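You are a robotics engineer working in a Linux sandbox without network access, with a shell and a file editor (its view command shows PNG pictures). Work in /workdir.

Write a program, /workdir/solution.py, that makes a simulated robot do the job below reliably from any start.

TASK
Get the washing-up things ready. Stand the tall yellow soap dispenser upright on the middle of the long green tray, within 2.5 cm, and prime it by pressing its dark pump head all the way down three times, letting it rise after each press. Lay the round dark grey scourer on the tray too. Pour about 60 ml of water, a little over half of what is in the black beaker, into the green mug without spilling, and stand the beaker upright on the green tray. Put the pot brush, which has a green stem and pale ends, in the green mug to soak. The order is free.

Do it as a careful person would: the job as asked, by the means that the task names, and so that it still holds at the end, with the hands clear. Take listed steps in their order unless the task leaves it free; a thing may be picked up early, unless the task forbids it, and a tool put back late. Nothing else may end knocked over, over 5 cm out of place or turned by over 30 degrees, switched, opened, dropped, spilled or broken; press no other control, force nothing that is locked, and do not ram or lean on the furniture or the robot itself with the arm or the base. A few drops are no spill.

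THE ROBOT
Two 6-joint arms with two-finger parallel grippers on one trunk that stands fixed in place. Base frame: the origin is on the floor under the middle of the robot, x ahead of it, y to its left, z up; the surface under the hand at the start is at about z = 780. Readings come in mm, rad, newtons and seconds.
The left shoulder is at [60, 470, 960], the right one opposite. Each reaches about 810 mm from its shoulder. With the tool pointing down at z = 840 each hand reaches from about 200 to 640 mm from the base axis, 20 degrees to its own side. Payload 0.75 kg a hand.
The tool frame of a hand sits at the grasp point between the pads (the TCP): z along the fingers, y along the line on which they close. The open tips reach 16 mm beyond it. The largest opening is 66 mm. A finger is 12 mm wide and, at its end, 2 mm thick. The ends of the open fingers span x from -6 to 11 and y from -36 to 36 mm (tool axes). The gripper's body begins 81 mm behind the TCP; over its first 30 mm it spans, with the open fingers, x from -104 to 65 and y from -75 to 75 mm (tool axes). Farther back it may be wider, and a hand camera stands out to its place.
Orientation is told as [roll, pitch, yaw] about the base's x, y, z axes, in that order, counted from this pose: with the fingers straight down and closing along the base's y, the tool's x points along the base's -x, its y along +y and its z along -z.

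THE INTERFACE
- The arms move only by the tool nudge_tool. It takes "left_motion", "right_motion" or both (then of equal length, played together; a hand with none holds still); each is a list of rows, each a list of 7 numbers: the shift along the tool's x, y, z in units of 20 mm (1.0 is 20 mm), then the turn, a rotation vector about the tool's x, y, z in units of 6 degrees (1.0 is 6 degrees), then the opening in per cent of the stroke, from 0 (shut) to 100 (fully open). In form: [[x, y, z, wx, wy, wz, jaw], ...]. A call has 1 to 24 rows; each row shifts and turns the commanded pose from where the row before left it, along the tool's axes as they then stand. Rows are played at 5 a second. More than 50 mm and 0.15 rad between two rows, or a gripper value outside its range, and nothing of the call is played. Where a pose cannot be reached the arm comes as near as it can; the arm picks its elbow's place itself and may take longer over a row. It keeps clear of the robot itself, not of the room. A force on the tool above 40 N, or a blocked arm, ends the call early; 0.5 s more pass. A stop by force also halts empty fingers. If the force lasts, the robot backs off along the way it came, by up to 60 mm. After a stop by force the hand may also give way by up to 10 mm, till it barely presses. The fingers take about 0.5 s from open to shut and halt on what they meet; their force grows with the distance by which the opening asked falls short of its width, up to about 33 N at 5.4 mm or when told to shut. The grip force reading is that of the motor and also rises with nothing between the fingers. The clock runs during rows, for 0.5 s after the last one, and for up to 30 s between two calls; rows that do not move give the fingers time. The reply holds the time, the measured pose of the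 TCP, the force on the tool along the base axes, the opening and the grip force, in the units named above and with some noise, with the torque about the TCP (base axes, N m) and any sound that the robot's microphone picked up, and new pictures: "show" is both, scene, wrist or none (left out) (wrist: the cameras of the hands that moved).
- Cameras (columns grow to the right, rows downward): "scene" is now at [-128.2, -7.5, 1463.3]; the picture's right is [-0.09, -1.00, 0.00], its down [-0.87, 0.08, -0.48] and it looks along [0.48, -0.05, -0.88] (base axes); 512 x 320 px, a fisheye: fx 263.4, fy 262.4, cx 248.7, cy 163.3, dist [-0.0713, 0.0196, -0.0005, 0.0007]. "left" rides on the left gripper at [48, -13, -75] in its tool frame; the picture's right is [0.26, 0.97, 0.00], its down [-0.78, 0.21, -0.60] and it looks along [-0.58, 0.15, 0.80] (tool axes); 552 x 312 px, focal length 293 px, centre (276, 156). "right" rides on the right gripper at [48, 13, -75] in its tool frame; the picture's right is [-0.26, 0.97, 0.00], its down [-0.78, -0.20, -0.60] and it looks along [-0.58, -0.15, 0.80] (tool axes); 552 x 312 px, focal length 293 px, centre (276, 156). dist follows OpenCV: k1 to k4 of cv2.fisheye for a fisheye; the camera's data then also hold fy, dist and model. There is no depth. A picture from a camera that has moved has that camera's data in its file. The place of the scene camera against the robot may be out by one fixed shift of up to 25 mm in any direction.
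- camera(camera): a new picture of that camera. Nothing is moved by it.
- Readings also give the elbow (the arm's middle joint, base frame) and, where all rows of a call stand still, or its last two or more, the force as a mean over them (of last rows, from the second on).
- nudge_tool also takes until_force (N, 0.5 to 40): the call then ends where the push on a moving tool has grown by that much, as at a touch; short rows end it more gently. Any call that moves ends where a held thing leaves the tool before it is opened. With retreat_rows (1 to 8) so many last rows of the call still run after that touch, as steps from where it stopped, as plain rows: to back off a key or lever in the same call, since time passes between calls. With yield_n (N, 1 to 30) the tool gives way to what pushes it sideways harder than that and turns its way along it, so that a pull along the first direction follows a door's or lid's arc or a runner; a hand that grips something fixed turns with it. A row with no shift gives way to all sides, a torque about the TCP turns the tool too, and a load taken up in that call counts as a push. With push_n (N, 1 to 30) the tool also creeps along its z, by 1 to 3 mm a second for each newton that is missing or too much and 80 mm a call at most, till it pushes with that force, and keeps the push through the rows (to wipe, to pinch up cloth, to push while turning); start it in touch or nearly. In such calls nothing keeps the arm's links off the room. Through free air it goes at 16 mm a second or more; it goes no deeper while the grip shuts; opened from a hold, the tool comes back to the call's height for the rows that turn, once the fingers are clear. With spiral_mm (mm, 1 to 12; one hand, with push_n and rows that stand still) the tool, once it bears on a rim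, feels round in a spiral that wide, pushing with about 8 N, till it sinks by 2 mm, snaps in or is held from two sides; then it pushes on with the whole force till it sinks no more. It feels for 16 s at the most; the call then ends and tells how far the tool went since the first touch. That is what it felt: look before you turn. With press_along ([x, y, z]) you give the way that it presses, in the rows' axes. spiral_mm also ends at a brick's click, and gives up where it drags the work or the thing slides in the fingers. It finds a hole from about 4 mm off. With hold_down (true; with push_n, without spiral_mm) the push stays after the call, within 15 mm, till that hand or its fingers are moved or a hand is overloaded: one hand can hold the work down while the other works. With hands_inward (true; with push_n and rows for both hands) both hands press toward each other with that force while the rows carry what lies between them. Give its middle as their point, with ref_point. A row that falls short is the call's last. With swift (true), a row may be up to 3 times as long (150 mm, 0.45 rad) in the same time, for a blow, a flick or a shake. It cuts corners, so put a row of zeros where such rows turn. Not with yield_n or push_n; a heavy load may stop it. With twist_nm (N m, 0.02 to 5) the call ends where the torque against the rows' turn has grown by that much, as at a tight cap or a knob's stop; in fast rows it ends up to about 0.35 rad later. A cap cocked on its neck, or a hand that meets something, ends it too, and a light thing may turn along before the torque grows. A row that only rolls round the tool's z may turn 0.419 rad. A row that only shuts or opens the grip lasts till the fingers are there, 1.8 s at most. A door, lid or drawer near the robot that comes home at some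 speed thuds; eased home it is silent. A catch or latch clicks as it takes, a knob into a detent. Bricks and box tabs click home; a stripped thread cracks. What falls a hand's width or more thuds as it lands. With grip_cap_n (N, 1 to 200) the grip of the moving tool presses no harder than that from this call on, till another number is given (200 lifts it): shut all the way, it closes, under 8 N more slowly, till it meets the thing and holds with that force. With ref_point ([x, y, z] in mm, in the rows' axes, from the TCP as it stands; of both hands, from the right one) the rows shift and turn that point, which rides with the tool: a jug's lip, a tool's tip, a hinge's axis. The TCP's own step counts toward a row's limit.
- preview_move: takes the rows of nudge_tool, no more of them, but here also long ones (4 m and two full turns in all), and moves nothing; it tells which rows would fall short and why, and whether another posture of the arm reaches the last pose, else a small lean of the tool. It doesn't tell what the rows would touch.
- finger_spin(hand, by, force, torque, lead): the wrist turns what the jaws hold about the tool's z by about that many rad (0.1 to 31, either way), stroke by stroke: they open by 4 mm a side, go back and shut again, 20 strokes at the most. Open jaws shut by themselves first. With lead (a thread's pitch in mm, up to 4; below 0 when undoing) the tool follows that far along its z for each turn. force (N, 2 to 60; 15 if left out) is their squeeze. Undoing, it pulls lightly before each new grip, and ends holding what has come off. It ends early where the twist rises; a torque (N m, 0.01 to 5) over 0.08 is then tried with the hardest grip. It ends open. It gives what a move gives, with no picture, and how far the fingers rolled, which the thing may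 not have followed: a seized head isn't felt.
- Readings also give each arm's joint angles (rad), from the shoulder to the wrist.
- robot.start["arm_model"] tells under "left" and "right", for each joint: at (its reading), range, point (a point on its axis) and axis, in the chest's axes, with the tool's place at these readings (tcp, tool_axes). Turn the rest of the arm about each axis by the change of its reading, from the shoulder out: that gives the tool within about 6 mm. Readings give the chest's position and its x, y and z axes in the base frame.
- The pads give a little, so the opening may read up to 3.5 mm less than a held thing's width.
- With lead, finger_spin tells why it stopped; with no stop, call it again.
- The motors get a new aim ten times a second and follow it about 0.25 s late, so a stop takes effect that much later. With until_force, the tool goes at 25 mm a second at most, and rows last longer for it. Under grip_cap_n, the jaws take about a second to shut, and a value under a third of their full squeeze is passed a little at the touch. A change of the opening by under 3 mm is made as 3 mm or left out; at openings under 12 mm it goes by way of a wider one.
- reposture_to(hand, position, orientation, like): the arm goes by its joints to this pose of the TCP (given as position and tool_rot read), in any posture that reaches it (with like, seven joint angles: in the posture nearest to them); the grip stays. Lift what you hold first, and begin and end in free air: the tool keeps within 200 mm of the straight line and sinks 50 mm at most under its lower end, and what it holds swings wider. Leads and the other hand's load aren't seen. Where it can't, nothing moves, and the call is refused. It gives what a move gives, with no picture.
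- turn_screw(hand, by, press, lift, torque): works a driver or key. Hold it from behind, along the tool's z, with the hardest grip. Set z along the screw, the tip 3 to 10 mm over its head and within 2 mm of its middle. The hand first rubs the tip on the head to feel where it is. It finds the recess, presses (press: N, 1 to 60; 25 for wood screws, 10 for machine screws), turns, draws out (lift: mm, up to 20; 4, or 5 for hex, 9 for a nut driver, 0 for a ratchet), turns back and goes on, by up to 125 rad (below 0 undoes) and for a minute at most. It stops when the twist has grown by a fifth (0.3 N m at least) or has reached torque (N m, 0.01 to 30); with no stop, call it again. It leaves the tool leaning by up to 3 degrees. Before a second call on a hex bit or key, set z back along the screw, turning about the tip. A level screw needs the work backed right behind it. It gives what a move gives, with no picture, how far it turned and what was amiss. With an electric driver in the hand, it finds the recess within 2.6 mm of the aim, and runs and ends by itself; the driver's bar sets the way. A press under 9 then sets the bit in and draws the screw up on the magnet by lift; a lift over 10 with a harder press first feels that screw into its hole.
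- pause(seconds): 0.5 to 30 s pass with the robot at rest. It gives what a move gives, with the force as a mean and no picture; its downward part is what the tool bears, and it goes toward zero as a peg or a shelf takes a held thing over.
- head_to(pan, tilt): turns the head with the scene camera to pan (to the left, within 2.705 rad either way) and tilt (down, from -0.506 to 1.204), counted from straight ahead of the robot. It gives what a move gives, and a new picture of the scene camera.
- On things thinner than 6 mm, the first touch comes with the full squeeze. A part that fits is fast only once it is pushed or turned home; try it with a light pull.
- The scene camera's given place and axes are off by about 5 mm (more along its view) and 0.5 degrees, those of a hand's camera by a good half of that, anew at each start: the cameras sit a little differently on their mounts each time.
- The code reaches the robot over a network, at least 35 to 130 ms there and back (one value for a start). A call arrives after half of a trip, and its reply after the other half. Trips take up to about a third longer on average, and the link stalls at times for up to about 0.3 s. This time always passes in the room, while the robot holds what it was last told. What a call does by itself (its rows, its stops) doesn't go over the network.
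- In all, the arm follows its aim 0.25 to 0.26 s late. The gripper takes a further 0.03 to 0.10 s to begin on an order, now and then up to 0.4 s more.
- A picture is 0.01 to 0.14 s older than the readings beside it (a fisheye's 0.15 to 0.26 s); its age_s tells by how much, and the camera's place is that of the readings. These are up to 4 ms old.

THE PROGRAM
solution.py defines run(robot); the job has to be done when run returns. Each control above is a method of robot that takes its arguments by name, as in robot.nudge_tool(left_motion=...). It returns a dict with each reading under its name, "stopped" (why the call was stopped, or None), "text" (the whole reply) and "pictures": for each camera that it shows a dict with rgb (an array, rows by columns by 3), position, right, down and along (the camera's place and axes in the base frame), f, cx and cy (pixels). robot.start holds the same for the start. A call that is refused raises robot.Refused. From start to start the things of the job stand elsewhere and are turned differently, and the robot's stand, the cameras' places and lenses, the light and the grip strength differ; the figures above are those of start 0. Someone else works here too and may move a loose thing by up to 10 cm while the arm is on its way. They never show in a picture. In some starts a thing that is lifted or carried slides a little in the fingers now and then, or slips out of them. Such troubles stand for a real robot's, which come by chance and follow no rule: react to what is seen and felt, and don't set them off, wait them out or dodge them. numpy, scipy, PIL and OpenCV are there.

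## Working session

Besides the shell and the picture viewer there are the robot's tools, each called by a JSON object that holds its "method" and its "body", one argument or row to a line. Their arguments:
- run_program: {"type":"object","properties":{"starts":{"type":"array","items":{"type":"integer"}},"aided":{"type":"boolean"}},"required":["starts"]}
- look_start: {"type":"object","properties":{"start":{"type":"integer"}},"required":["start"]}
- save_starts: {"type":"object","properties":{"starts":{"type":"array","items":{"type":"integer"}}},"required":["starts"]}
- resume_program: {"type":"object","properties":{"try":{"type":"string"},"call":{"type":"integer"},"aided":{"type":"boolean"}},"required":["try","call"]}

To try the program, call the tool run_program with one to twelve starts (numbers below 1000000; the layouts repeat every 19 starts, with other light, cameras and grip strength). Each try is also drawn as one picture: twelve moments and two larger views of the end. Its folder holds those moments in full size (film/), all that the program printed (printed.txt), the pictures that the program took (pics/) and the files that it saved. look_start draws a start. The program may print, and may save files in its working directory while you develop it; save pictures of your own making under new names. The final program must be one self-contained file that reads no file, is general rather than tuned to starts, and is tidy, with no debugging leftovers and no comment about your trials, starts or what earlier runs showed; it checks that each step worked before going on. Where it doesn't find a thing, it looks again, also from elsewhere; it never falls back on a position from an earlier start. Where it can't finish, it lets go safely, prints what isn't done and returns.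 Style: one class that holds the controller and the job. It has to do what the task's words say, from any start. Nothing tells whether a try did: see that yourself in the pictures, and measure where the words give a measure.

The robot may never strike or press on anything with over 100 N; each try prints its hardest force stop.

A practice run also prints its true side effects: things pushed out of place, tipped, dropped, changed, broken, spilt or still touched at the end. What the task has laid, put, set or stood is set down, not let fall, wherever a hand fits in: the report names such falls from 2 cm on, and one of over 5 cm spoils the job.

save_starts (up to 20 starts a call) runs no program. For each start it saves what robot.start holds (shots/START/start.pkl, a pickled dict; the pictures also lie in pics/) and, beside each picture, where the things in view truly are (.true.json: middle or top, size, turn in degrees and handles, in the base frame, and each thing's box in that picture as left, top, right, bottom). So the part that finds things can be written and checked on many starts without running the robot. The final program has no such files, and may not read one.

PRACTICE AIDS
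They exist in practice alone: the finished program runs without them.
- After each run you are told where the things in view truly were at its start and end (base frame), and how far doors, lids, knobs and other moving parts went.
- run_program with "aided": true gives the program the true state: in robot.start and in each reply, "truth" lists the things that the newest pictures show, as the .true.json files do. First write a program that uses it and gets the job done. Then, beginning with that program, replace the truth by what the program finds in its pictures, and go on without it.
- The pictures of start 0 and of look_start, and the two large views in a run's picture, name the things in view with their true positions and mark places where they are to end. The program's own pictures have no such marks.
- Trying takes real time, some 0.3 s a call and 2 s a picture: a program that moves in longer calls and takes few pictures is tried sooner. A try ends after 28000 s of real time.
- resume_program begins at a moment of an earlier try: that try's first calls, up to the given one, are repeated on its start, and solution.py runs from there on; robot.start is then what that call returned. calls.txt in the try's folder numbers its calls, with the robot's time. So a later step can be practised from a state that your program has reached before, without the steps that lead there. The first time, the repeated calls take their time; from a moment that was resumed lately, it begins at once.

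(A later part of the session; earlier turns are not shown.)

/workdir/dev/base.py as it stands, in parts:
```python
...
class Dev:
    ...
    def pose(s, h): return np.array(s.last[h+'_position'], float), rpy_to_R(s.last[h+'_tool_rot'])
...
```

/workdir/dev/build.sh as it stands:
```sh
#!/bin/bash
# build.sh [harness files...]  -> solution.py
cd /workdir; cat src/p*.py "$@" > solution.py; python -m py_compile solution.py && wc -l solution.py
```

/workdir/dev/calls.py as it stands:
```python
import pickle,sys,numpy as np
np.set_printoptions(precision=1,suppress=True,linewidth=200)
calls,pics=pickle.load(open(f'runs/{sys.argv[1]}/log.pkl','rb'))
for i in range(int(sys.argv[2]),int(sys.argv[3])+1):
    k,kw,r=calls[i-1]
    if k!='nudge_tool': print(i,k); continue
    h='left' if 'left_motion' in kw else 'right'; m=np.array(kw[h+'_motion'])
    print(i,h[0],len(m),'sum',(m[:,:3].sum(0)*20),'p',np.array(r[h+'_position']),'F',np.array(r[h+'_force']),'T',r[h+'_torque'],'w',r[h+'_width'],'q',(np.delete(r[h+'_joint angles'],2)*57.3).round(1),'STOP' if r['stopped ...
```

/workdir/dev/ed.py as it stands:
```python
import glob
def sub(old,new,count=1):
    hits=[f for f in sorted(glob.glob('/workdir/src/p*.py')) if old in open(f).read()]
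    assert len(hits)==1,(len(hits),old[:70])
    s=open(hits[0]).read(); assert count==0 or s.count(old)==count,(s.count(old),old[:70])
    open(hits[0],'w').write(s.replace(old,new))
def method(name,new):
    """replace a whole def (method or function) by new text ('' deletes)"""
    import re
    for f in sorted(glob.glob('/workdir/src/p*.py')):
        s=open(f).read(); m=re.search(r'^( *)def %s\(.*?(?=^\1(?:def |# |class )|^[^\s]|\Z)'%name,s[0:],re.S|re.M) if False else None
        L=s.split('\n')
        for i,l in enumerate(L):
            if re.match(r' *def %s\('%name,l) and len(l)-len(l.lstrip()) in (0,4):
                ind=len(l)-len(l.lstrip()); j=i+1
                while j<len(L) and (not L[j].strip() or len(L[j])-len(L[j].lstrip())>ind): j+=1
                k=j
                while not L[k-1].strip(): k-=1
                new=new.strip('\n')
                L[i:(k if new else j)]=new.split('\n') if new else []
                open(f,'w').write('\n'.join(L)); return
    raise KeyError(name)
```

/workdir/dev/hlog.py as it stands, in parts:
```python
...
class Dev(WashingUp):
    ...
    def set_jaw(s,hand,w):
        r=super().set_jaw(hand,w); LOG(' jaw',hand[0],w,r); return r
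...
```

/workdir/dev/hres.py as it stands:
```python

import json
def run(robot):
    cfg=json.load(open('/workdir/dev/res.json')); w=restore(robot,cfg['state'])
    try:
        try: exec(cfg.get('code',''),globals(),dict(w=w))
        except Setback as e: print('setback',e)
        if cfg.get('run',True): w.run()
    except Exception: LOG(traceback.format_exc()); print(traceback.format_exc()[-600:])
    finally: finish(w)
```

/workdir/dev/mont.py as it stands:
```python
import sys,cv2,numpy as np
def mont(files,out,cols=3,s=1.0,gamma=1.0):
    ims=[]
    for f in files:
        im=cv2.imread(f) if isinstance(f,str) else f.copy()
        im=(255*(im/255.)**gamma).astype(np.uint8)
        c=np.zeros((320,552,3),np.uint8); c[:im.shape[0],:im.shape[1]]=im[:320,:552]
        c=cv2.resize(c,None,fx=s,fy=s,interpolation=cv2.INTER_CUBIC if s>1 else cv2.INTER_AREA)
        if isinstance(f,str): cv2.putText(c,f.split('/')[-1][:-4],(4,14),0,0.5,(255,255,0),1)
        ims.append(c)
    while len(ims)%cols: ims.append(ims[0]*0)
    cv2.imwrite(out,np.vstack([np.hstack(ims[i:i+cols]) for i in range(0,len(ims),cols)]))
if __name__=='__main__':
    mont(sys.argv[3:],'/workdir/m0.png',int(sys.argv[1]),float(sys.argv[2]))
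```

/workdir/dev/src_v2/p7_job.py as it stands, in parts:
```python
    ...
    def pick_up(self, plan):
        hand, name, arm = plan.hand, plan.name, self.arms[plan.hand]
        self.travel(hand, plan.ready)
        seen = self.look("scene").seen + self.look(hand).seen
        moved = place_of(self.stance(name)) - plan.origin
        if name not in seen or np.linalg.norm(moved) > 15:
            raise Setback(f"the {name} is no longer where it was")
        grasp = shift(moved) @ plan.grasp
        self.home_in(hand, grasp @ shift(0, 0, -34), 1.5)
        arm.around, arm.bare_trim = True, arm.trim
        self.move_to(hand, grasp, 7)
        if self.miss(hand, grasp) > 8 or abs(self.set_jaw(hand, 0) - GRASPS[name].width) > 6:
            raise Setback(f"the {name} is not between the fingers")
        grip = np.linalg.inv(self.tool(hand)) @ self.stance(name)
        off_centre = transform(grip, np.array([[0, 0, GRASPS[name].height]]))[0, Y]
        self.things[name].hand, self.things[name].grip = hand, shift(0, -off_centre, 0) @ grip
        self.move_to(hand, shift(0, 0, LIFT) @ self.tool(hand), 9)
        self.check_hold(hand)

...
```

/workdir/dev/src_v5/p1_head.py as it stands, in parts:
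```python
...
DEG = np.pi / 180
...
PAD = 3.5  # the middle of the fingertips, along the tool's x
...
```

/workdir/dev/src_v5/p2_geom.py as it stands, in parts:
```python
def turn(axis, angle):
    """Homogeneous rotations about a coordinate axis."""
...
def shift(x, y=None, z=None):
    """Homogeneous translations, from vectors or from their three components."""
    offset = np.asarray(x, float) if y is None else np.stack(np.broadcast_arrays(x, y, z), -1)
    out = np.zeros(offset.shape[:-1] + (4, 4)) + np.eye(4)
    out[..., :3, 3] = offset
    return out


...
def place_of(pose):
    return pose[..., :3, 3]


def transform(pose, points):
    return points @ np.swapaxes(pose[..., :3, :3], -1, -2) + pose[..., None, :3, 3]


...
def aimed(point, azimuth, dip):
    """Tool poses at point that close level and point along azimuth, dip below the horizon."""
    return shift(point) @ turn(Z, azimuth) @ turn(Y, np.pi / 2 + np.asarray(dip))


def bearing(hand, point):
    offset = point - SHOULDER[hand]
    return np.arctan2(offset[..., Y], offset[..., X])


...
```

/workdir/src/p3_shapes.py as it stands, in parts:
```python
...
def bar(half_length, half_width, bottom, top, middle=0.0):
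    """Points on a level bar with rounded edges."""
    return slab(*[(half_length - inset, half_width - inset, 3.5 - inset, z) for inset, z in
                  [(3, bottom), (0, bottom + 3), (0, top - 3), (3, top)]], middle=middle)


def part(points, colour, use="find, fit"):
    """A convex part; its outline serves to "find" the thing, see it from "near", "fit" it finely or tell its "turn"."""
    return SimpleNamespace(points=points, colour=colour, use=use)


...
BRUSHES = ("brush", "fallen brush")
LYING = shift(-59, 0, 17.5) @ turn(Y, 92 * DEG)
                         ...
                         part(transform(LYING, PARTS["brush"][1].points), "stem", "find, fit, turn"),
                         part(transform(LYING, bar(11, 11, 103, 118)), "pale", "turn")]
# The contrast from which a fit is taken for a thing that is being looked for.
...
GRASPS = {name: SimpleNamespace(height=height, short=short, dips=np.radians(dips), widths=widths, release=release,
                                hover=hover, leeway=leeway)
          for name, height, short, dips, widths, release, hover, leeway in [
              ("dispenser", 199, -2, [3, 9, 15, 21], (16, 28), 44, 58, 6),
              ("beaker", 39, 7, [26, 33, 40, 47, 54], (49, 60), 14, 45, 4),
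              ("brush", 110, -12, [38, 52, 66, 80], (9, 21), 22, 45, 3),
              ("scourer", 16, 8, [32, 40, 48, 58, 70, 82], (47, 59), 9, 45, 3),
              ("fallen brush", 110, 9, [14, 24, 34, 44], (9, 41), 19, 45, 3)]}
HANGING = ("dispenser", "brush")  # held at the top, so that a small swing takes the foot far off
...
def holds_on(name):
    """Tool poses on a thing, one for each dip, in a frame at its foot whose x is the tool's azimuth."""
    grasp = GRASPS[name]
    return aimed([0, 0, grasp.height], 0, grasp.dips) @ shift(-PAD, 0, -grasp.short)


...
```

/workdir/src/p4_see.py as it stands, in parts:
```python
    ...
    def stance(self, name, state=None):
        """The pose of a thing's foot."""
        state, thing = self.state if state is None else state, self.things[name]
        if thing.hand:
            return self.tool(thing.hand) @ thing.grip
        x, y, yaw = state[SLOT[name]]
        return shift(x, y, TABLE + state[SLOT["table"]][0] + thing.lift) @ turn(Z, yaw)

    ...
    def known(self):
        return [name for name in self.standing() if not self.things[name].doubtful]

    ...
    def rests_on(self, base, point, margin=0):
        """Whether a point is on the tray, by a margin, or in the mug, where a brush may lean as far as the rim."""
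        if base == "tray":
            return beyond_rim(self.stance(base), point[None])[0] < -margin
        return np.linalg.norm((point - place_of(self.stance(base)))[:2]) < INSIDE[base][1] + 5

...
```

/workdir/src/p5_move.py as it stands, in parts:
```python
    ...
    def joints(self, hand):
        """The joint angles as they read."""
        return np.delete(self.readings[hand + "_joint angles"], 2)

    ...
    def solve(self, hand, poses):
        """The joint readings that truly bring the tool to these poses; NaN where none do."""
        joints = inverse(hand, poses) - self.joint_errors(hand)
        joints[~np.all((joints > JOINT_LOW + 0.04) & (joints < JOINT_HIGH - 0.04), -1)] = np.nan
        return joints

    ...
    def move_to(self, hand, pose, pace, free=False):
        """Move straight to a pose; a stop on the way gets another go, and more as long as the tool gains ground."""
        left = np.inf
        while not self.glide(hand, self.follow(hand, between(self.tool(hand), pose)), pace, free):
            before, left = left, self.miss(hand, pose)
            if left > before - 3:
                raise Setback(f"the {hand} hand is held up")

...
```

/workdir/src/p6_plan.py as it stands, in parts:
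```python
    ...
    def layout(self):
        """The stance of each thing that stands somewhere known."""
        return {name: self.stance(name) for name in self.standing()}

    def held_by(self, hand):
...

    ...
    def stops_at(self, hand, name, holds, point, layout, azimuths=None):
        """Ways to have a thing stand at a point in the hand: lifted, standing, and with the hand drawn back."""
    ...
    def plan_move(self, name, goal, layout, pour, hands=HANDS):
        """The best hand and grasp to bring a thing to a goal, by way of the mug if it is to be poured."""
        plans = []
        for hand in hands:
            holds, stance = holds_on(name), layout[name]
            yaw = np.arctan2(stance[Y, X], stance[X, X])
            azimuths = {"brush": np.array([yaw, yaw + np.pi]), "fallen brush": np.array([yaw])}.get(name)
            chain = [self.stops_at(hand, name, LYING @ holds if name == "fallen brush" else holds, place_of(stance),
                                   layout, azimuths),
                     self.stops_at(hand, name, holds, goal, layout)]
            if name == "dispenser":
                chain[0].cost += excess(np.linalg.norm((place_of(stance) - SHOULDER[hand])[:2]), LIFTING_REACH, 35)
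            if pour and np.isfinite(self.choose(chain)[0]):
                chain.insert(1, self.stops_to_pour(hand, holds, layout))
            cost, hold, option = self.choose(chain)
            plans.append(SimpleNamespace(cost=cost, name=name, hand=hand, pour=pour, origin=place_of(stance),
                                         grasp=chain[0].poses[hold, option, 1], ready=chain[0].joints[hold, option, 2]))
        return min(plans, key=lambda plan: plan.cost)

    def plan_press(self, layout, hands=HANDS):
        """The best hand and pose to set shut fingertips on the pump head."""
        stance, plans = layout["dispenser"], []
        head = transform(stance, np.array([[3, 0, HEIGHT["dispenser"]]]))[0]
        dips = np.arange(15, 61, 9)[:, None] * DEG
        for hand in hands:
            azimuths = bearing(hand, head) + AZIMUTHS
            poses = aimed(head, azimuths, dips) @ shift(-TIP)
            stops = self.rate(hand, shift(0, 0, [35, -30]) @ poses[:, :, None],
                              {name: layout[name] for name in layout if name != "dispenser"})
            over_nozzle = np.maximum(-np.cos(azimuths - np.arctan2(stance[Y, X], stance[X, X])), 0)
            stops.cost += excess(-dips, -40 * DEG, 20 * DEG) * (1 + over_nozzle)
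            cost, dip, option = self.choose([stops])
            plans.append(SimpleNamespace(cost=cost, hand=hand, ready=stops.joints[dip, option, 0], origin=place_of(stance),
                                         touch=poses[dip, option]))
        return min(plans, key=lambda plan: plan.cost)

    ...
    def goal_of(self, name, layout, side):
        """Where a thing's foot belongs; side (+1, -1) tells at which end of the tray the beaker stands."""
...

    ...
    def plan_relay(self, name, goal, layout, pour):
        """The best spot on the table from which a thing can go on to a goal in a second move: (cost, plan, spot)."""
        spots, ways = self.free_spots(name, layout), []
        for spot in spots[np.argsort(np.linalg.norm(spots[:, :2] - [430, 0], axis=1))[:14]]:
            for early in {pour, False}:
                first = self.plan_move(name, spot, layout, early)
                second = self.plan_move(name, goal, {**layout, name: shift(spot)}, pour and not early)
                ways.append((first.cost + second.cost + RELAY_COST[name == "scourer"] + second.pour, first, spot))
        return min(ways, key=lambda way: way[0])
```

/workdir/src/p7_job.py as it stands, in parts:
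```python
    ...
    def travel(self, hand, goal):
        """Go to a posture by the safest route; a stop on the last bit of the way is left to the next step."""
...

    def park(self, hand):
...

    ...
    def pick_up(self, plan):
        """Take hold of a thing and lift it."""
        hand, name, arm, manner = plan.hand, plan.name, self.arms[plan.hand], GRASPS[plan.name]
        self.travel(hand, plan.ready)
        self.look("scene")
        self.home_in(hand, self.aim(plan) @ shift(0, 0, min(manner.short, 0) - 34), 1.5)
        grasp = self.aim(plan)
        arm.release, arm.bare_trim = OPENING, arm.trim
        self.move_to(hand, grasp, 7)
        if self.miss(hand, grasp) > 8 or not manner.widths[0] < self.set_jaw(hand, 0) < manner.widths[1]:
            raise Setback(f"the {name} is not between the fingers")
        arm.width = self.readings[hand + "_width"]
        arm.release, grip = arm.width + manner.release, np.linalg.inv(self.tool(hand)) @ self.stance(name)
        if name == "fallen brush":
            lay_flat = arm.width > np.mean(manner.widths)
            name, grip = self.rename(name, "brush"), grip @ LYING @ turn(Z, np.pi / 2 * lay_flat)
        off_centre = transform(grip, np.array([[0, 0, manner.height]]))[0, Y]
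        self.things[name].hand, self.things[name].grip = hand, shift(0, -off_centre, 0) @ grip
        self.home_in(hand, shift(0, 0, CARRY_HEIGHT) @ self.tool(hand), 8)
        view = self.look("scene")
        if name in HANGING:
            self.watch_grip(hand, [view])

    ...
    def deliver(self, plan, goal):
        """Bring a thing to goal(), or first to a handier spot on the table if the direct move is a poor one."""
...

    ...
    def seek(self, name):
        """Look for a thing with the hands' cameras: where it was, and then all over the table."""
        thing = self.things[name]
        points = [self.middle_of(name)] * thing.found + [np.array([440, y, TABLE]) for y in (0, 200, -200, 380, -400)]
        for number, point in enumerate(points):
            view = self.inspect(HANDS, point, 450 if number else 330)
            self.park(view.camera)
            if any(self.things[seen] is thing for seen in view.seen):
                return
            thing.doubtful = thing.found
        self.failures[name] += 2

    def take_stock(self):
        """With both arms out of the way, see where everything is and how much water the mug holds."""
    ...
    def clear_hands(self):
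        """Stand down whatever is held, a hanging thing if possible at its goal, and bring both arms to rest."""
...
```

```bash
cd /workdir; head -60 runs/061_start32/log.txt | cut -c1-200; python dev/calls.py 055_start32 196 200 2>/dev/null | cut -c1-200
```

```text
  0 TAKE_STOCK
  1 look scene tra 0.96/0.5 dis 0.83/1.0 mug 0.84/0.9 bea 0.76/0.7 bru!0.73/1.0 sco 0.81/0.9  | bea[ 0.2 -7.3]
  1 SEEK brush
  2  glide r 1 at [ 273. -295. 1050.] miss [-0.4 -1.   0.1] q [ 38. -17. 110.   3.  85.   4.] w 65.8
  3 look right tra 0.83/0.6 dis 0.73/0.7 bea 0.83/0.5 sco 0.75/0.9 bru 0.88/1.0  | bea[-0.8 -6. ]
  4  glide r 1 at [ 290. -469. 1180.] miss [-0.4  1.  -0.4] q [ -1. -21.  87.   3. 112.  -2.] w 65.8
  4 BRING brush right cost 0.4 dip 52
  4 EXAMINE right mug
  5  glide r 1 at [ 306.  -52. 1032.] miss [0.8 0.5 1.9] q [58. 23. 62.  3. 91.  2.] w 65.8
  6 look right tra!0.61/0.2 dis!0.63/0.3 mug 0.78/1.0 bea 0.88/0.6  | bea[-0.3 -4.7]
  6 EXAMINE right brush
  7  glide r 1 at [ 309. -305.  999.] miss [ 0.  -0.6 -0.5] q [ 32. -11. 114.   4.  75. -18.] w 65.8
  8 look right tra 0.79/0.7 dis 0.59/0.5 mug!0.69/0.3 bea 0.52/0.2 sco 0.67/0.8 bru 0.76/1.0  | bea[-0.4 -4.4]
  8 PICK_UP brush right cost 0.5 dip 38
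  9  glide r 2 at [ 391. -294.  926.] miss [-0.3 -0.4 -0.2] q [   2.   15.  112.   55.   75. -129.] w 65.8
 10 look scene tra 0.92/0.5 dis 0.76/1.0 mug 0.84/0.9 bea 0.81/0.7 sco 0.83/0.8 bru 0.86/1.0  | 
 11 look right tra 0.61/0.8 dis!0.36/0.3 mug 0.48/0.7 sco 0.49/1.0 bru 0.40/0.4  | 
 12  glide r 2 at [ 388. -280.  914.] miss [-0.2  0.1 -0.7] q [   5.   16.  114.   57.   72. -129.] w 65.8
 13 look right tra 0.59/0.7 dis 0.23/0.3 mug 0.33/0.6 sco 0.46/1.0 bru 0.41/0.4  | 
 14  glide r 4 at [ 378. -244.  886.] miss [0.7 0.6 0. ] q [  10.   19.  116.   62.   66. -132.] w 65.8
 15  jaw r 0 12.6
 16  glide r 3 at [ 379. -243.  921.] miss [ 0.4  0.8 -0.1] q [  10.   15.  114.   60.   69. -127.] w 12.6
 17 look scene tra 0.93/0.4 dis 0.79/1.0 mug 0.83/0.9 bea 0.79/0.8 sco 0.78/0.9  | bru[2.4 1.7]
 18   grip brush ['scene'] centre err [ 2.4  2.1 -0.1] -> [ 2.4  2.1 -0.1] true tilt 1 est 0
 18 PUT_DOWN right
 21  glide r 3 at [ 389.   33. 1021.] miss [-1.4 -0.7  0.7] q [ 47.  22.  82.  46.  36. -59.] w 12.6
 21 CONFIRM right
 22 look scene tra 0.69/0.3 mug 0.83/0.8 bea 0.86/0.6  | bru[0.1 2.4]
 23  glide l 1 at [ 305.  147. 1029.] miss [-1.1 -1.9 -0.6] q [ 51.   3.  93.   5.  74. -15.] w 65.9
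 24 look left tra 0.87/0.4 mug 0.83/0.8 sco 0.75/0.5  | bru[1.2 2.8]
 25  glide l 1 at [ 290.  470. 1179.] miss [-0.3  0.3 -0.8] q [ -0. -20.  87.   1. 111.   4.] w 65.9
 26 look scene tra 0.79/0.3 mug 0.85/0.8 bea 0.81/0.6  | bru[1.4 2.4]
 27   grip brush ['scene', 'left'] centre err [0.1 2.6 0.6] -> [0.1 2.6 0.6] true tilt 1 est 0
 29  glide r 9 at [390.  35. 918.] miss [-0.6  0.9 -0.1] q [ 47.  30.  90.  68.  27. -84.] w 12.6
 29 LOWER right
 39  sink [3.6, 3.7, 3.7, 4.5, 3.4, 3.9, 4.0, 0.4, 0.5] drift [  1.2   1.1 -27.7] z 4.1 F [-1.3, 0.5, 2.6]
 39 LET_GO right
 40  jaw r 34.6 34.6
 41  glide r 6 at [383. -16. 934.] miss [ 0.8 -0.   4.9] q [ 44.  21. 101.  74.  28. -93.] w 34.6
 43  glide r 1 at [ 289. -469. 1181.] miss [-0.8  0.9  0.7] q [ -1. -21.  87.   3. 112.  -2.] w 34.6
 44  jaw r 66.0 65.6
 44 TAKE_STOCK
 45 look scene tra 0.95/0.4 dis 0.76/1.0 mug 0.83/0.8 bea 0.77/0.8 sco 0.78/0.9 bru 0.62/0.6  | bru[-0.2  4. ]
 45 PRIME
 45 EXAMINE left dispenser
 46  glide l 1 at [ 424.  113. 1083.] miss [0.9 1.3 1.2] q [45. 19. 62. -0. 80.  7.] w 65.9
 47 look left tra 0.95/0.7 dis 0.69/1.0 bea 0.75/0.9 sco 0.99/0.9  | bru[-0.2  4.2]
 48  jaw l 0 0.0
 49  glide l 1 at [ 563.   29. 1091.] miss [ 1.5 -0.   3.1] q [41. 36. 43.  1. 51.  3.] w 0.0
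 49 CONFIRM left
 50 look scene tra 0.94/0.4 dis 0.74/1.0 mug 0.83/0.8 bea 0.82/0.8 sco 0.81/0.9 bru 0.56/0.6  | 
 50 PRESS left
 51  glide l 3 at [ 564.   30. 1069.] miss [2.3 1.1 2.6] q [41. 35. 49.  1. 46.  4.] w 0.0
 52  glide l 1 at [ 561.   28. 1067.] miss [-1.  -0.8  0.2] q [41. 35. 50.  1. 46.  4.] w 0.0
 61  sink [7.8, 4.0, 2.1, 3.7, 4.3, 3.5, 1.7, 0.3, 0.3] drift [  1.8  -3.3 -27.7] z  F [15.4, -14.1, 26.8]
 62  glide l 4 at [ 559.   30. 1078.] miss [-2.1  0.4 -2.4] q [41. 35. 48.  2. 48.  3.] w 0.0
 62 PRESS left
 63  glide l 1 at [ 561.   29. 1066.] miss [-0.1  0.  -0.6] q [41. 35. 50.  1. 46.  3.] w 0.0
 72  sink [11.9, -0.8, 2.4, 3.2, 4.4, 3.2, 1.8, 0.4, 0.3] drift [  3.5  -2.  -26.9] z  F [15.4, -14.0, 27.2]
 73  glide l 4 at [ 561.   31. 1080.] miss [-1.   1.5 -0.7] q [41. 35. 47.  1. 49.  3.] w 0.0
196 r 9 sum [ 9.2  0.1 47.8] p [ 392.4 -248.   894.5] F [ 4.5 -0.8  6.1] T [0.08, 0.16, 0.3] w 65.8 q [  10.    19.9  114.3   60.8   67.2 -131.8] 
197 r 3 sum [0. 0. 0.] p [ 392.1 -247.8  894.2] F [ 3.4 -0.8  5.2] T [-0.08, -0.02, 0.12] w 13.0 q [  10.    19.9  114.4   60.9   67.2 -132.1] 
198 r 6 sum [-42.6  -6.7 -30.2] p [ 390.9 -247.3  930.2] F [-1.6  1.5  0.5] T [-0.1, -0.11, -0.06] w 0.0 q [  10.    15.2  113.2   59.3   70.2 -126.7] STOP
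199 reposture_to
200 r 3 sum [0. 0. 0.] p [ 391.2 -247.5  930.2] F [ 3.9  1.6 -2.8] T [0.0, -0.09, -0.26] w 36.0 q [  10.    15.2  113.2   59.3   70.1 -126.7] 
```

```bash
cd /workdir; cat > dev/hfall.py <<'E'

def topple(w,d,hand='right'):
    p=place_of(w.stance('brush')); u=np.array([np.cos(d*DEG),np.sin(d*DEG),0]); b=bearing(hand,p)
    a=aimed(p-45*u+[0,0,122],b,75*DEG); w.set_jaw(hand,0)
    w.travel(hand,w.solve(hand,shift(0,0,70)@a)); w.move_to(hand,a,12); w.move_to(hand,shift(95*u)@a,14); w.move_to(hand,shift(95*u+[0,0,100])@a,20); w.park(hand)
    w.things['brush'].dropped=w.things['brush'].doubtful=True
    t=w.robot.truth['brush']; print('toppled',d,t['centre'],t['yaw'],t.get('tilt'))
def fall_test(w,dirs):
    w.in_mug,w.presses=60,3
    for n in('dispenser','beaker','scourer'): w.failures[n]=99
    w.take_stock(); home=place_of(w.stance('brush'))
    for d in dirs:
        topple(w,d); w.failures['brush']=w.failures['fallen brush']=0
        if d is dirs[-1]: break
        for k in range(3):
            try:
                w.clear_hands(); w.take_stock()
                if 'brush' in w.known(): break
                w.task='fallen brush'; w.deliver(w.plan_move('fallen brush',home,w.layout(),False),lambda: home)
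            except Setback as e: print('setback',e)
        t=w.robot.truth['brush']; print(' ->',t['centre'],t.get('tilt'))
        if 'brush' not in w.known(): break
E
cat > dev/res.json <<'E'
{"state":"/workdir/runs/055_start35/st/12_take_stock.pkl","code":"fall_test(w,[-37,53,180,-110,10,-90])","run":true}
E
dev/build.sh dev/hlog.py dev/hfall.py dev/hres.py
```

```text
1782 solution.py
```

{"method": "resume_program", "body": {
  "try": "055_start35",
  "call": 12,
  "aided": true
}}

```text
start 35: the program ran to its end; ended at 200 s after 86 calls; force stops 0; side effects: none; picture: runs/062_start35/film.png
truly, at the start (base frame, mm): soap dispenser middle [488.0, 276.0, 887.0], turned -60.0 degrees; sponge tray middle [534.0, 25.0, 788.0], turned -118.0 degrees; soap pump middle [473.0, 267.0, 1024.0], slid to -0.0 (shut 0.0, open 14.0); steel scourer middle [465.0, -319.0, 793.0], turned -103.0 degrees; beaker middle [370.0, 154.0, 823.0], turned 103.0 degrees; tea mug middle [344.0, 0.0, 828.0], turned -107.0 degrees; pot brush middle [386.0, -209.0, 839.0], turned -37.0 degrees; water jug middle [350.0, 460.0, 845.0], turned -90.0 degrees; rice measure middle [540.0, 520.0, 815.0], turned -90.0 degrees; steel rice bowl middle [545.0, 385.0, 808.0], turned -90.0 degrees
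truly, at the end (base frame, mm): soap dispenser middle [488.0, 276.0, 887.0], turned -60.0 degrees; sponge tray middle [534.0, 25.0, 788.0], turned -118.0 degrees; soap pump middle [473.0, 267.0, 1024.0], slid to -0.0 (shut 0.0, open 14.0); steel scourer middle [465.0, -319.0, 793.0], turned -103.0 degrees; beaker middle [370.0, 154.0, 823.0], turned 103.0 degrees; tea mug middle [344.0, 0.0, 828.0], turned -107.0 degrees; pot brush middle [496.0, -196.0, 793.0], turned -44.0 degrees; water jug middle [350.0, 460.0, 845.0], turned -90.0 degrees
truly, parts that move: soap pump slides from 0 (shut) to 14 (open) mm: -0 at the start, -0 to -0 on the way, -0 at the end; table stove knob turns from 0 (shut) to 150 (open) degrees: 0 at the start, 0 to 0 on the way, 0 at the end; cartridge cover turns from 0 (shut) to 115 (open) degrees: -0 at the start, -0 to -0 on the way, -0 at the end; rice cooker cook key slides from 0 (shut) to 2 (open) mm: -0 at the start, -0 to -0 on the way, -0 at the end; cartridge lock lever slides from 0 (shut) to 28 (open) mm: 27.7 at the start, 27.7 to 27.7 on the way, 27.7 at the end
toppled -37 [440.0, -253.0, 839.0] -45.0 0
 -> [440.0, -253.0, 839.0] 0
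toppled 53 [496.0, -196.0, 793.0] -44.0 95
setback the fallen brush cannot be taken as planned
setback the fallen brush cannot be taken as planned
setback the fallen brush cannot be taken as planned
 -> [496.0, -196.0, 793.0] 95
Trying again: the fallen brush cannot be taken as planned.
Trying again: the fallen brush cannot be taken as planned.
Trying again: the fallen brush cannot be taken as planned.
Trying again: the fallen brush cannot be taken as planned.
Trying again: the fallen brush cannot be taken as planned.
Trying again: the fallen brush cannot be taken as planned.
Not done: the dispenser is not in its place; the beaker is not in its place; the scourer is not in its place; the fallen brush is not in its place.
moved:bru@5:70 moved:bru@25:92 falL falL falL falL falL falL falL falL falL calls 86 t 200 cpu 25
```

```bash
cd /workdir; cat > /tmp/e.py <<'E'
exec(open('/workdir/dev/ed.py').read())
sub('''("fallen brush", 110, 9, [14, 24, 34, 44], (9, 41), 19, 45, 3)]}''','''("fallen brush", 14, 9, [45, 56, 67, 78], (9, 41), 19, 45, 3)]}
RIGHTING = aimed([0, 0, 110], 0, np.radians([14, 24, 34, 44])) @ shift(-PAD, 0, -9)  # holds on a fallen brush's bar''')
sub('''            holds, stance = holds_on(name), layout[name]
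            yaw = np.arctan2(stance[Y, X], stance[X, X])
            azimuths = {"brush": np.array([yaw, yaw + np.pi]), "fallen brush": np.array([yaw])}.get(name)
            chain = [self.stops_at(hand, name, LYING @ holds if name == "fallen brush" else holds, place_of(stance),
                                   layout, azimuths),
''','''            chain = [self.stops_at(hand, name, LYING @ holds if righting else holds, place_of(stance), layout, azimuths),
''')
sub('''        plans = []
        for hand in hands:
            chain = [''','''        righting = name == "fallen brush" and self.rests_on("mug", goal)
        holds, stance, plans = RIGHTING if righting else holds_on(name), layout[name], []
        azimuths = yaw_of(stance) + np.pi * np.arange(2 - righting) if name in BRUSHES else None
        for hand in hands:
            chain = [''')
sub('''            plans.append(SimpleNamespace(cost=cost, name=name, hand=hand, pour=pour, origin=place_of(stance),
                                         grasp=chain[0].poses[hold, option, 1], ready=chain[0].joints[hold, option, 2]))''',
'''            plans.append(SimpleNamespace(cost=cost, name=name, hand=hand, pour=pour, righting=righting,
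                                         origin=place_of(stance), grasp=chain[0].poses[hold, option, 1],
                                         ready=chain[0].joints[hold, option, 2]))''')
sub('''def transform(pose, points):''','''def yaw_of(pose):
    return np.arctan2(pose[Y, X], pose[X, X])


def transform(pose, points):''')
sub('''        thing = self.things[name]
        yaw = np.arctan2(stance[Y, X], stance[X, X])
''','''        thing, yaw = self.things[name], yaw_of(stance)
''')
sub("azimuths - np.arctan2(stance[Y, X], stance[X, X])","azimuths - yaw_of(stance)")
sub('''        if name == "fallen brush":
            lay_flat''','''        if plan.righting:
            lay_flat''')
sub("np.array([[0, 0, manner.height]])","np.array([[0, 0, GRASPS[name].height]])")
sub('''                second = self.plan_move(name, goal, {**layout, name: shift(spot)}, pour and not early)
''','''                midway = {**layout, name: shift(spot) @ turn(Z, bearing(first.hand, spot))}
                second = self.plan_move(name, goal, midway, pour and not early)
''')
E
python /tmp/e.py; python - <<'E'
s=open('/workdir/dev/hfall.py').read()
a=s.index("        for k in range(3):"); b=s.index("        t=w.robot.truth['brush']; print(' ->'")
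s=s[:a]+'''        for k in range(4):
            try:
                w.clear_hands(); w.take_stock()
                if 'brush' in w.known(): break
                w.task='fallen brush'; g=w.goal_of('brush',w.layout(),1); p=w.plan_move('fallen brush',g,w.layout(),False); print('cost %.1f'%p.cost)
                def goal(): return home if w.held_by('left')=='brush' or w.held_by('right')=='brush' else g
                w.deliver(p,goal)
            except Setback as e: print('setback',e)
'''+s[b:]
open('/workdir/dev/hfall.py','w').write(s)
E
cat > dev/res.json <<'E'
{"state":"/workdir/runs/055_start35/st/12_take_stock.pkl","code":"fall_test(w,[53,-20,180,100,10,-90,40])","run":true}
E
dev/build.sh dev/hlog.py dev/hfall.py dev/hres.py
```

```text
1788 solution.py
```

{"method": "resume_program", "body": {
  "try": "055_start35",
  "call": 12,
  "aided": true
}}

```text
start 35: the program ran to its end; ended at 234 s after 131 calls; force stops 0; side effects: none; picture: runs/063_start35/film.png
truly, at the start (base frame, mm): soap dispenser middle [488.0, 276.0, 887.0], turned -60.0 degrees; sponge tray middle [534.0, 25.0, 788.0], turned -118.0 degrees; soap pump middle [473.0, 267.0, 1024.0], slid to -0.0 (shut 0.0, open 14.0); steel scourer middle [465.0, -319.0, 793.0], turned -103.0 degrees; beaker middle [370.0, 154.0, 823.0], turned 103.0 degrees; tea mug middle [344.0, 0.0, 828.0], turned -107.0 degrees; pot brush middle [386.0, -209.0, 839.0], turned -37.0 degrees; water jug middle [350.0, 460.0, 845.0], turned -90.0 degrees; rice measure middle [540.0, 520.0, 815.0], turned -90.0 degrees; steel rice bowl middle [545.0, 385.0, 808.0], turned -90.0 degrees
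truly, at the end (base frame, mm): soap dispenser middle [488.0, 276.0, 887.0], turned -60.0 degrees; sponge tray middle [534.0, 25.0, 788.0], turned -118.0 degrees; soap pump middle [473.0, 267.0, 1024.0], slid to -0.0 (shut 0.0, open 14.0); steel scourer middle [465.0, -319.0, 793.0], turned -103.0 degrees; beaker middle [370.0, 154.0, 823.0], turned 103.0 degrees; tea mug middle [344.0, 0.0, 828.0], turned -107.0 degrees; pot brush middle [304.0, -253.0, 793.0], turned -24.0 degrees; water jug middle [350.0, 460.0, 845.0], turned -90.0 degrees; rice measure middle [540.0, 520.0, 815.0], turned -90.0 degrees
truly, parts that move: soap pump slides from 0 (shut) to 14 (open) mm: -0 at the start, -0 to -0 on the way, -0 at the end; table stove knob turns from 0 (shut) to 150 (open) degrees: 0 at the start, 0 to 0 on the way, 0 at the end; cartridge lock lever slides from 0 (shut) to 28 (open) mm: 27.7 at the start, 27.7 to 27.7 on the way, 27.7 at the end; cartridge cover turns from 0 (shut) to 115 (open) degrees: -0 at the start, -0 to -0 on the way, -0 at the end
toppled 53 [435.0, -146.0, 793.0] -37.0 95
cost inf
cost 1.0
setback the fallen brush is no longer where it was
cost 0.9
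setback the fallen brush is no longer where it was
cost 0.9
setback the fallen brush is no longer where it was
 -> [304.0, -253.0, 793.0] 95
Trying again: the fallen brush is no longer where it was.
Trying again: the fallen brush is no longer where it was.
Trying again: the fallen brush is no longer where it was.
Trying again: the fallen brush is no longer where it was.
Trying again: the fallen brush is no longer where it was.
Trying again: the fallen brush is no longer where it was.
Not done: the dispenser is not in its place; the beaker is not in its place; the scourer is not in its place; the fallen brush is not in its place.
moved:bru@5:92 falR falR falR falR falR falR falR falR falR falR calls 131 t 234 cpu 27
```

```bash
cd /workdir; grep -v "glide\|EXAMINE" runs/063_start35/log.txt | sed -n '1,52p' | cut -c1-200; cd runs/063_start35/ov; ls | tr '\n' ' ' | cut -c1-600
```

```text
  0 TAKE_STOCK
  1 look scene tra 0.94/0.9 dis 0.86/1.0 mug 0.80/0.9 bea 0.67/1.0 bru 0.74/1.0 sco 0.94/1.0  | 
  2  jaw r 0 0.0
  5   TRUE brush loose [ 49.  63. -46.] tilt 95.0 w None z -46.0
  8  jaw r 66.0 65.6
  8 TAKE_STOCK
  9 look scene tra 0.92/0.9 dis 0.85/1.0 mug 0.78/0.9 bea 0.67/1.0 bru!-0.08/1.0 sco 0.92/1.0  | bru[-46. -64.]
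  9 SEEK brush
 11 look right tra 0.83/1.0 bru!-0.05/1.0 sco 0.89/0.3  | bru[-46.  -63.9]
 14 look right tra 0.86/1.0 dis 0.71/0.9 mug 0.79/0.7 bea 0.66/0.5 fal 1.00/0.7  | 
 15 BRING fallen brush right cost 0.0 dip 78
 17 look right tra 0.83/0.3 dis 0.75/0.6 mug 0.80/1.0 bea 0.69/1.0 fal 0.99/0.7  | 
 19 look right tra 0.86/0.9 sco 0.96/1.0 fal 0.82/1.0  | 
 19 PICK_UP fallen brush right cost 0.0 dip 78
 21 look scene tra 0.94/0.9 dis 0.86/1.0 mug 0.81/0.9 bea 0.70/1.0 sco 0.91/0.9 fal 0.82/0.4  | 
 22 look right tra 0.87/0.9 fal 1.00/0.5  | 
 26 look right tra 0.83/1.0 fal 0.96/0.5  | 
 28  jaw r 0 11.6
 29   TRUE fallen brush in hand [ 0. -1.  0.] tilt 94.6 w 11.6 z 29.9
 30 look scene tra 0.95/0.9 dis 0.86/1.0 mug 0.80/0.9 bea 0.70/1.0 sco 0.90/1.0  | fal[-0.2 -2. ]
 30 PUT_DOWN right
 32 CONFIRM right
 33 look scene tra 0.93/0.9 dis 0.86/1.0 mug 0.79/0.9 bea 0.67/1.0  | fal[ 1.  -3.2]
 34 LOWER right
 45  sink [3.1, 4.0, 3.8, 5.0, 4.1, 3.7, 4.4, 0.7, 0.2, 0.6] drift [  1.5   0.4 -29.8] z -1.8 F [2.6, 2.4, 1.3]
 45 LET_GO right
 46  jaw r 30.6 30.8
 49  jaw r 66.0 65.6
 49 TAKE_STOCK
 50 look scene tra 0.95/0.9 dis 0.89/1.0 mug 0.79/0.9 bea 0.67/1.0 sco 0.89/1.0 fal 0.96/1.0  | 
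 50 BRING fallen brush right cost 1.0 dip 74
 52 look right tra 0.86/0.3 dis 0.72/0.7 mug 0.78/1.0 bea 0.68/1.0  | 
 54 look right tra 0.80/0.7 mug 0.61/0.3 fal 0.82/1.0  | 
 54 PICK_UP fallen brush right cost 0.9 dip 74
 56 look scene tra 0.93/0.7 dis 0.84/1.0 mug 0.79/0.9 bea 0.69/1.0 sco 0.81/0.5 fal 0.96/1.0  | 
 57 look right   | 
 57 SETBACK in pick_up the fallen brush is no longer where it was
 57 SETBACK in bring the fallen brush is no longer where it was
 58 TAKE_STOCK
 59 look scene tra 0.94/0.9 dis 0.91/1.0 mug 0.79/0.9 bea 0.68/1.0 sco 0.89/1.0 fal 0.95/1.0  | 
 59 BRING fallen brush right cost 0.9 dip 74
 61 look right tra 0.71/0.3 dis 0.74/0.7 mug 0.78/1.0 bea 0.69/1.0  | 
 63 look right tra 0.80/0.7 mug 0.70/0.4 fal 0.80/1.0  | 
 63 PICK_UP fallen brush right cost 0.9 dip 74
 65 look scene tra 0.93/0.7 dis 0.85/1.0 mug 0.80/0.9 bea 0.70/1.0 sco 0.81/0.4 fal 0.98/1.0  | 
 66 look right   | 
 66 SETBACK in pick_up the fallen brush is no longer where it was
 66 SETBACK in bring the fallen brush is no longer where it was
 67 TAKE_STOCK
 68 look scene tra 0.95/0.9 dis 0.86/1.0 mug 0.80/0.9 bea 0.67/1.0 sco 0.88/1.0 fal 0.95/1.0  | 
 68 BRING fallen brush right cost 0.9 dip 74
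 70 look right tra 0.84/0.3 dis 0.69/0.6 mug 0.77/1.0 bea 0.66/1.0  | 
001_scene.jpg 009_scene.jpg 011_right.jpg 014_right.jpg 017_right.jpg 019_right.jpg 021_scene.jpg 022_right.jpg 026_right.jpg 030_scene.jpg 033_scene.jpg 050_scene.jpg 052_right.jpg 054_right.jpg 056_scene.jpg 057_right.jpg 059_scene.jpg 061_right.jpg 063_right.jpg 065_scene.jpg 066_right.jpg 068_scene.jpg 070_right.jpg 072_right.jpg 074_scene.jpg 075_right.jpg 077_scene.jpg 079_right.jpg 081_right.jpg 083_scene.jpg 084_right.jpg 086_scene.jpg 088_right.jpg 090_right.jpg 092_scene.jpg 093_right.jpg 095_scene.jpg 097_right.jpg 099_right.jpg 101_scene.jpg 102_right.jpg 104_scene.jpg 106_right.jp
```

```bash
cd /workdir; python dev/mont.py 3 0.8 runs/063_start35/ov/{026_right,054_right,057_right}.jpg
```

```text
(no output)
```

View /workdir/m0.png

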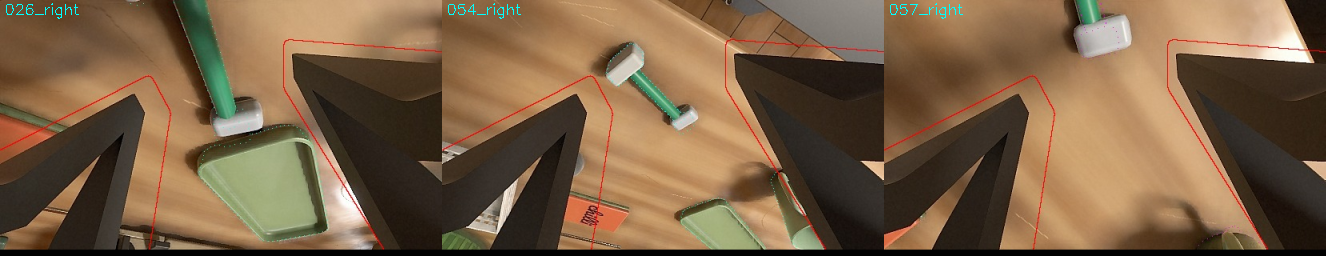

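```bash
cd /workdir; cat > /tmp/e.py <<'E'
exec(open('/workdir/dev/ed.py').read())
sub('''part(transform(LYING, bar(11, 11, 103, 118)), "pale", "turn")]''','''part(transform(LYING, bar(11, 11, 103, 118)), "pale", "find, turn")]''')
sub('''            plans.append(SimpleNamespace(cost=cost, name=name, hand=hand, pour=pour, righting=righting,
                                         origin=place_of(stance), grasp=chain[0].poses[hold, option, 1],
                                         ready=chain[0].joints[hold, option, 2]))''',
'''            grasp, release = chain[0].poses[hold, option, 1], chain[-1].poses[hold, chain[-1].cost[hold].argmin(), 1]
            plans.append(SimpleNamespace(cost=cost, name=name, hand=hand, pour=pour, righting=righting, grasp=grasp,
                                         ready=chain[0].joints[hold, option, 2], origin=place_of(stance),
                                         end=release @ np.linalg.inv(grasp) @ stance))''')
sub('''                midway = {**layout, name: shift(spot) @ turn(Z, bearing(first.hand, spot))}
                second = self.plan_move(name, goal, midway, pour and not early)
''','''                second = self.plan_move(name, goal, {**layout, name: first.end}, pour and not early)
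''')
E
python /tmp/e.py; dev/build.sh dev/hlog.py dev/hfall.py dev/hres.py
```

```text
1788 solution.py
```

{"method": "resume_program", "body": {
  "try": "055_start35",
  "call": 12,
  "aided": true
}}

```text
start 35: the program ran to its end; ended at 242 s after 122 calls; force stops 0; side effects: none; picture: runs/064_start35/film.png
truly, at the start (base frame, mm): soap dispenser middle [488.0, 276.0, 887.0], turned -60.0 degrees; sponge tray middle [534.0, 25.0, 788.0], turned -118.0 degrees; soap pump middle [473.0, 267.0, 1024.0], slid to -0.0 (shut 0.0, open 14.0); steel scourer middle [465.0, -319.0, 793.0], turned -103.0 degrees; beaker middle [370.0, 154.0, 823.0], turned 103.0 degrees; tea mug middle [344.0, 0.0, 828.0], turned -107.0 degrees; pot brush middle [386.0, -209.0, 839.0], turned -37.0 degrees; water jug middle [350.0, 460.0, 845.0], turned -90.0 degrees; rice measure middle [540.0, 520.0, 815.0], turned -90.0 degrees; steel rice bowl middle [545.0, 385.0, 808.0], turned -90.0 degrees
truly, at the end (base frame, mm): soap dispenser middle [488.0, 276.0, 887.0], turned -60.0 degrees; sponge tray middle [534.0, 25.0, 788.0], turned -118.0 degrees; soap pump middle [473.0, 267.0, 1024.0], slid to -0.0 (shut 0.0, open 14.0); steel scourer middle [465.0, -319.0, 793.0], turned -103.0 degrees; beaker middle [370.0, 154.0, 823.0], turned 103.0 degrees; tea mug middle [344.0, 0.0, 828.0], turned -107.0 degrees; pot brush middle [447.0, -211.0, 839.0], turned 46.0 degrees; water jug middle [350.0, 460.0, 845.0], turned -90.0 degrees; rice measure middle [540.0, 520.0, 815.0], turned -90.0 degrees
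truly, parts that move: soap pump slides from 0 (shut) to 14 (open) mm: -0 at the start, -0 to -0 on the way, -0 at the end; table stove knob turns from 0 (shut) to 150 (open) degrees: 0 at the start, 0 to 0 on the way, 0 at the end; cartridge lock lever slides from 0 (shut) to 28 (open) mm: 27.7 at the start, 27.7 to 27.7 on the way, 27.7 at the end; cartridge cover turns from 0 (shut) to 115 (open) degrees: -0 at the start, -0 to -0 on the way, -0 at the end; rice cooker cook key slides from 0 (shut) to 2 (open) mm: -0 at the start, -0 to -0 on the way, -0 at the end
toppled 53 [434.0, -146.0, 793.0] -36.0 95
cost inf
cost 0.7
 -> [398.0, -195.0, 839.0] 0
toppled -20 [447.0, -211.0, 839.0] 46.0 0
^^^^^^^^^^^^^^^^^^^^^^^^^^
  File "<string>", line 1, in <module>
  File "solution.py", line 1773, in fall_test
    w.task='fallen brush'; g=w.goal_of('brush',w.layout(),1); p=w.plan_move('fallen brush',g,w.layout(),False); print('cost %.1f'%p.cost)
                                                                ~~~~~~~~~~~^^^^^^^^^^^^^^^^^^^^^^^^^^^^^^^^^^^
  File "solution.py", line 1127, in plan_move
    holds, stance, plans = RIGHTING if righting else holds_on(name), layout[name], []
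                                                                     ~~~~~~^^^^^^
KeyError: 'fallen brush'

moved:bru@5:92 falR falR slid:bru@67:136 moved:bru@100:59 calls 122 t 242 cpu 43
```

```bash
cd /workdir; awk '$1>=54' runs/064_start35/log.txt | grep -v "glide\|EXAMINE" | head -48 | cut -c1-200; cd runs/064_start35/ov; ls | tail -8 | tr '\n' ' '
```

```text
 54 look scene tra 0.94/0.9 dis 0.88/1.0 mug 0.79/0.9 bea 0.64/1.0 sco 0.90/1.0 fal 0.89/1.0  | sco[-5.2 -2.1]
 54 BRING fallen brush right cost 0.7 dip 64
 56 look right tra 0.86/0.3 dis 0.77/0.7 mug 0.81/1.0 bea 0.66/1.0  | sco[-5.  -1.9]
 58 look right tra 0.76/0.9 fal 0.84/1.0  | sco[-4.6 -2. ]
 58 PICK_UP fallen brush right cost 0.7 dip 64
 60 look scene tra 0.94/0.9 dis 0.86/1.0 mug 0.82/0.9 bea 0.72/1.0 sco 0.88/1.0 fal 0.89/1.0  | sco[-4.6 -2.4]
 61 look right sco 0.99/0.6 fal 0.60/0.3  | sco[-3.9 -1.7]
 64 look right sco 0.90/0.3 fal 0.65/0.4  | sco[-3.8 -1.7]
 66  jaw r 0 33.6
 67   TRUE brush in hand [ -75.  -105.    43.6] tilt 2.7 w 33.6 z -9.0
 68 look scene tra 0.95/0.9 dis 0.85/1.0 mug 0.81/0.9 bea 0.69/1.0 sco 0.86/0.7  | bru[-49.9 -32.1]
 69   grip brush ['scene'] centre err [-2.8  1.2  2.4] -> [-2.8  1.2  2.4] true tilt 95 est 92
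 69 PUT_DOWN right
 73 CONFIRM right
 74 look scene tra 0.94/0.9 dis 0.89/1.0 mug 0.81/0.9 bea 0.67/1.0  | bru[-5.  -2.8]
 76 look left tra 0.97/0.8 mug 0.74/0.7  | sco[-5.  -1.6] bru[-6.  -1.6]
 78 look scene tra 0.94/0.9 dis 0.86/1.0 mug 0.81/0.9 bea 0.67/1.0  | sco[-5.1 -1.7] bru[-6.  -1.9]
 79   grip brush ['scene', 'left'] centre err [-5.4 -1.3  3.7] -> [-5.4 -1.3  3.7] true tilt 5 est 1
 81 LOWER right
 90  sink [5.0, 3.8, 4.4, 4.3, 3.9, 0.9, 0.6, 0.4] drift [  1.2   3.  -23.6] z 3.2 F [6.2, -0.1, 2.6]
 90 LET_GO right
 91  jaw r 52.6 52.2
 95  jaw r 66.0 66.0
 95 TAKE_STOCK
 96 look scene tra 0.96/0.9 dis 0.88/1.0 mug 0.81/0.9 bea 0.66/1.0 sco 0.89/1.0 bru 0.74/1.0  | sco[-5.7 -2.6]
 97  jaw r 0 0.0
100   TRUE brush loose [ 55. -22.   2.] tilt 8.0 w None z 2.0
101   TRUE brush loose [-6.  6. -2.] tilt 0.0 w None z 0.0
103  jaw r 66.0 65.6
103 TAKE_STOCK
104 look scene tra 0.95/0.9 dis 0.87/1.0 mug 0.80/0.9 bea 0.68/1.0 sco 0.90/1.0 bru!0.06/1.0  | sco[-5.6 -3. ] bru[-48.1  16.3]
104 SEEK brush
106 look right tra 0.82/1.0 sco 0.99/0.6 bru!-0.03/1.0  | sco[-5.1 -1.9] bru[-48.   16.6]
109 look right tra 0.88/1.0 dis 0.75/1.0 mug 0.76/0.6 bea 0.62/0.5 bru!0.59/0.2  | sco[-4.7 -2. ] bru[-47.6  16.5]
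112 look left tra 0.92/0.8 dis 0.82/0.6 bea 0.64/0.9  | sco[-4.7 -1.7] bru[-47.5  16.7]
115 look right tra 0.87/1.0 dis 0.56/0.4 sco 0.96/0.8 bru!-0.03/1.0  | sco[-4.8 -2. ] bru[-47.8  16.5]
118 look left dis 0.91/0.7 bea 0.74/0.5  | sco[-4.4 -1.9] bru[-47.4  16.6]
121 look right sco 0.95/1.0 bru!-0.00/0.3  | sco[-4.2 -1.9] bru[-47.4  16.6]
122 Traceback (most recent call last):
  File "solution.py", line 1784, in run
    try: exec(cfg.get('code',''),globals(),dict(w=w))
         ~~~~^^^^^^^^^^^^^^^^^^^^^^^^^^^^^^^^^^^^^^^^
  File "<string>", line 1, in <module>
  File "solution.py", line 1773, in fall_test
    w.task='fallen brush'; g=w.goal_of('brush',w.layout(),1); p=w.plan_move('fallen brush',g,w.layout(),False); print('cost %.1f'%p.cost)
                                                                ~~~~~~~~~~~^^^^^^^^^^^^^^^^^^^^^^^^^^^^^^^^^^^
  File "solution.py", line 1127, in plan_move
    holds, stance, plans = RIGHTING if righting else holds_on(name), layout[name], []
096_scene.jpg 104_scene.jpg 106_right.jpg 109_right.jpg 112_left.jpg 115_right.jpg 118_left.jpg 121_right.jpg 
```

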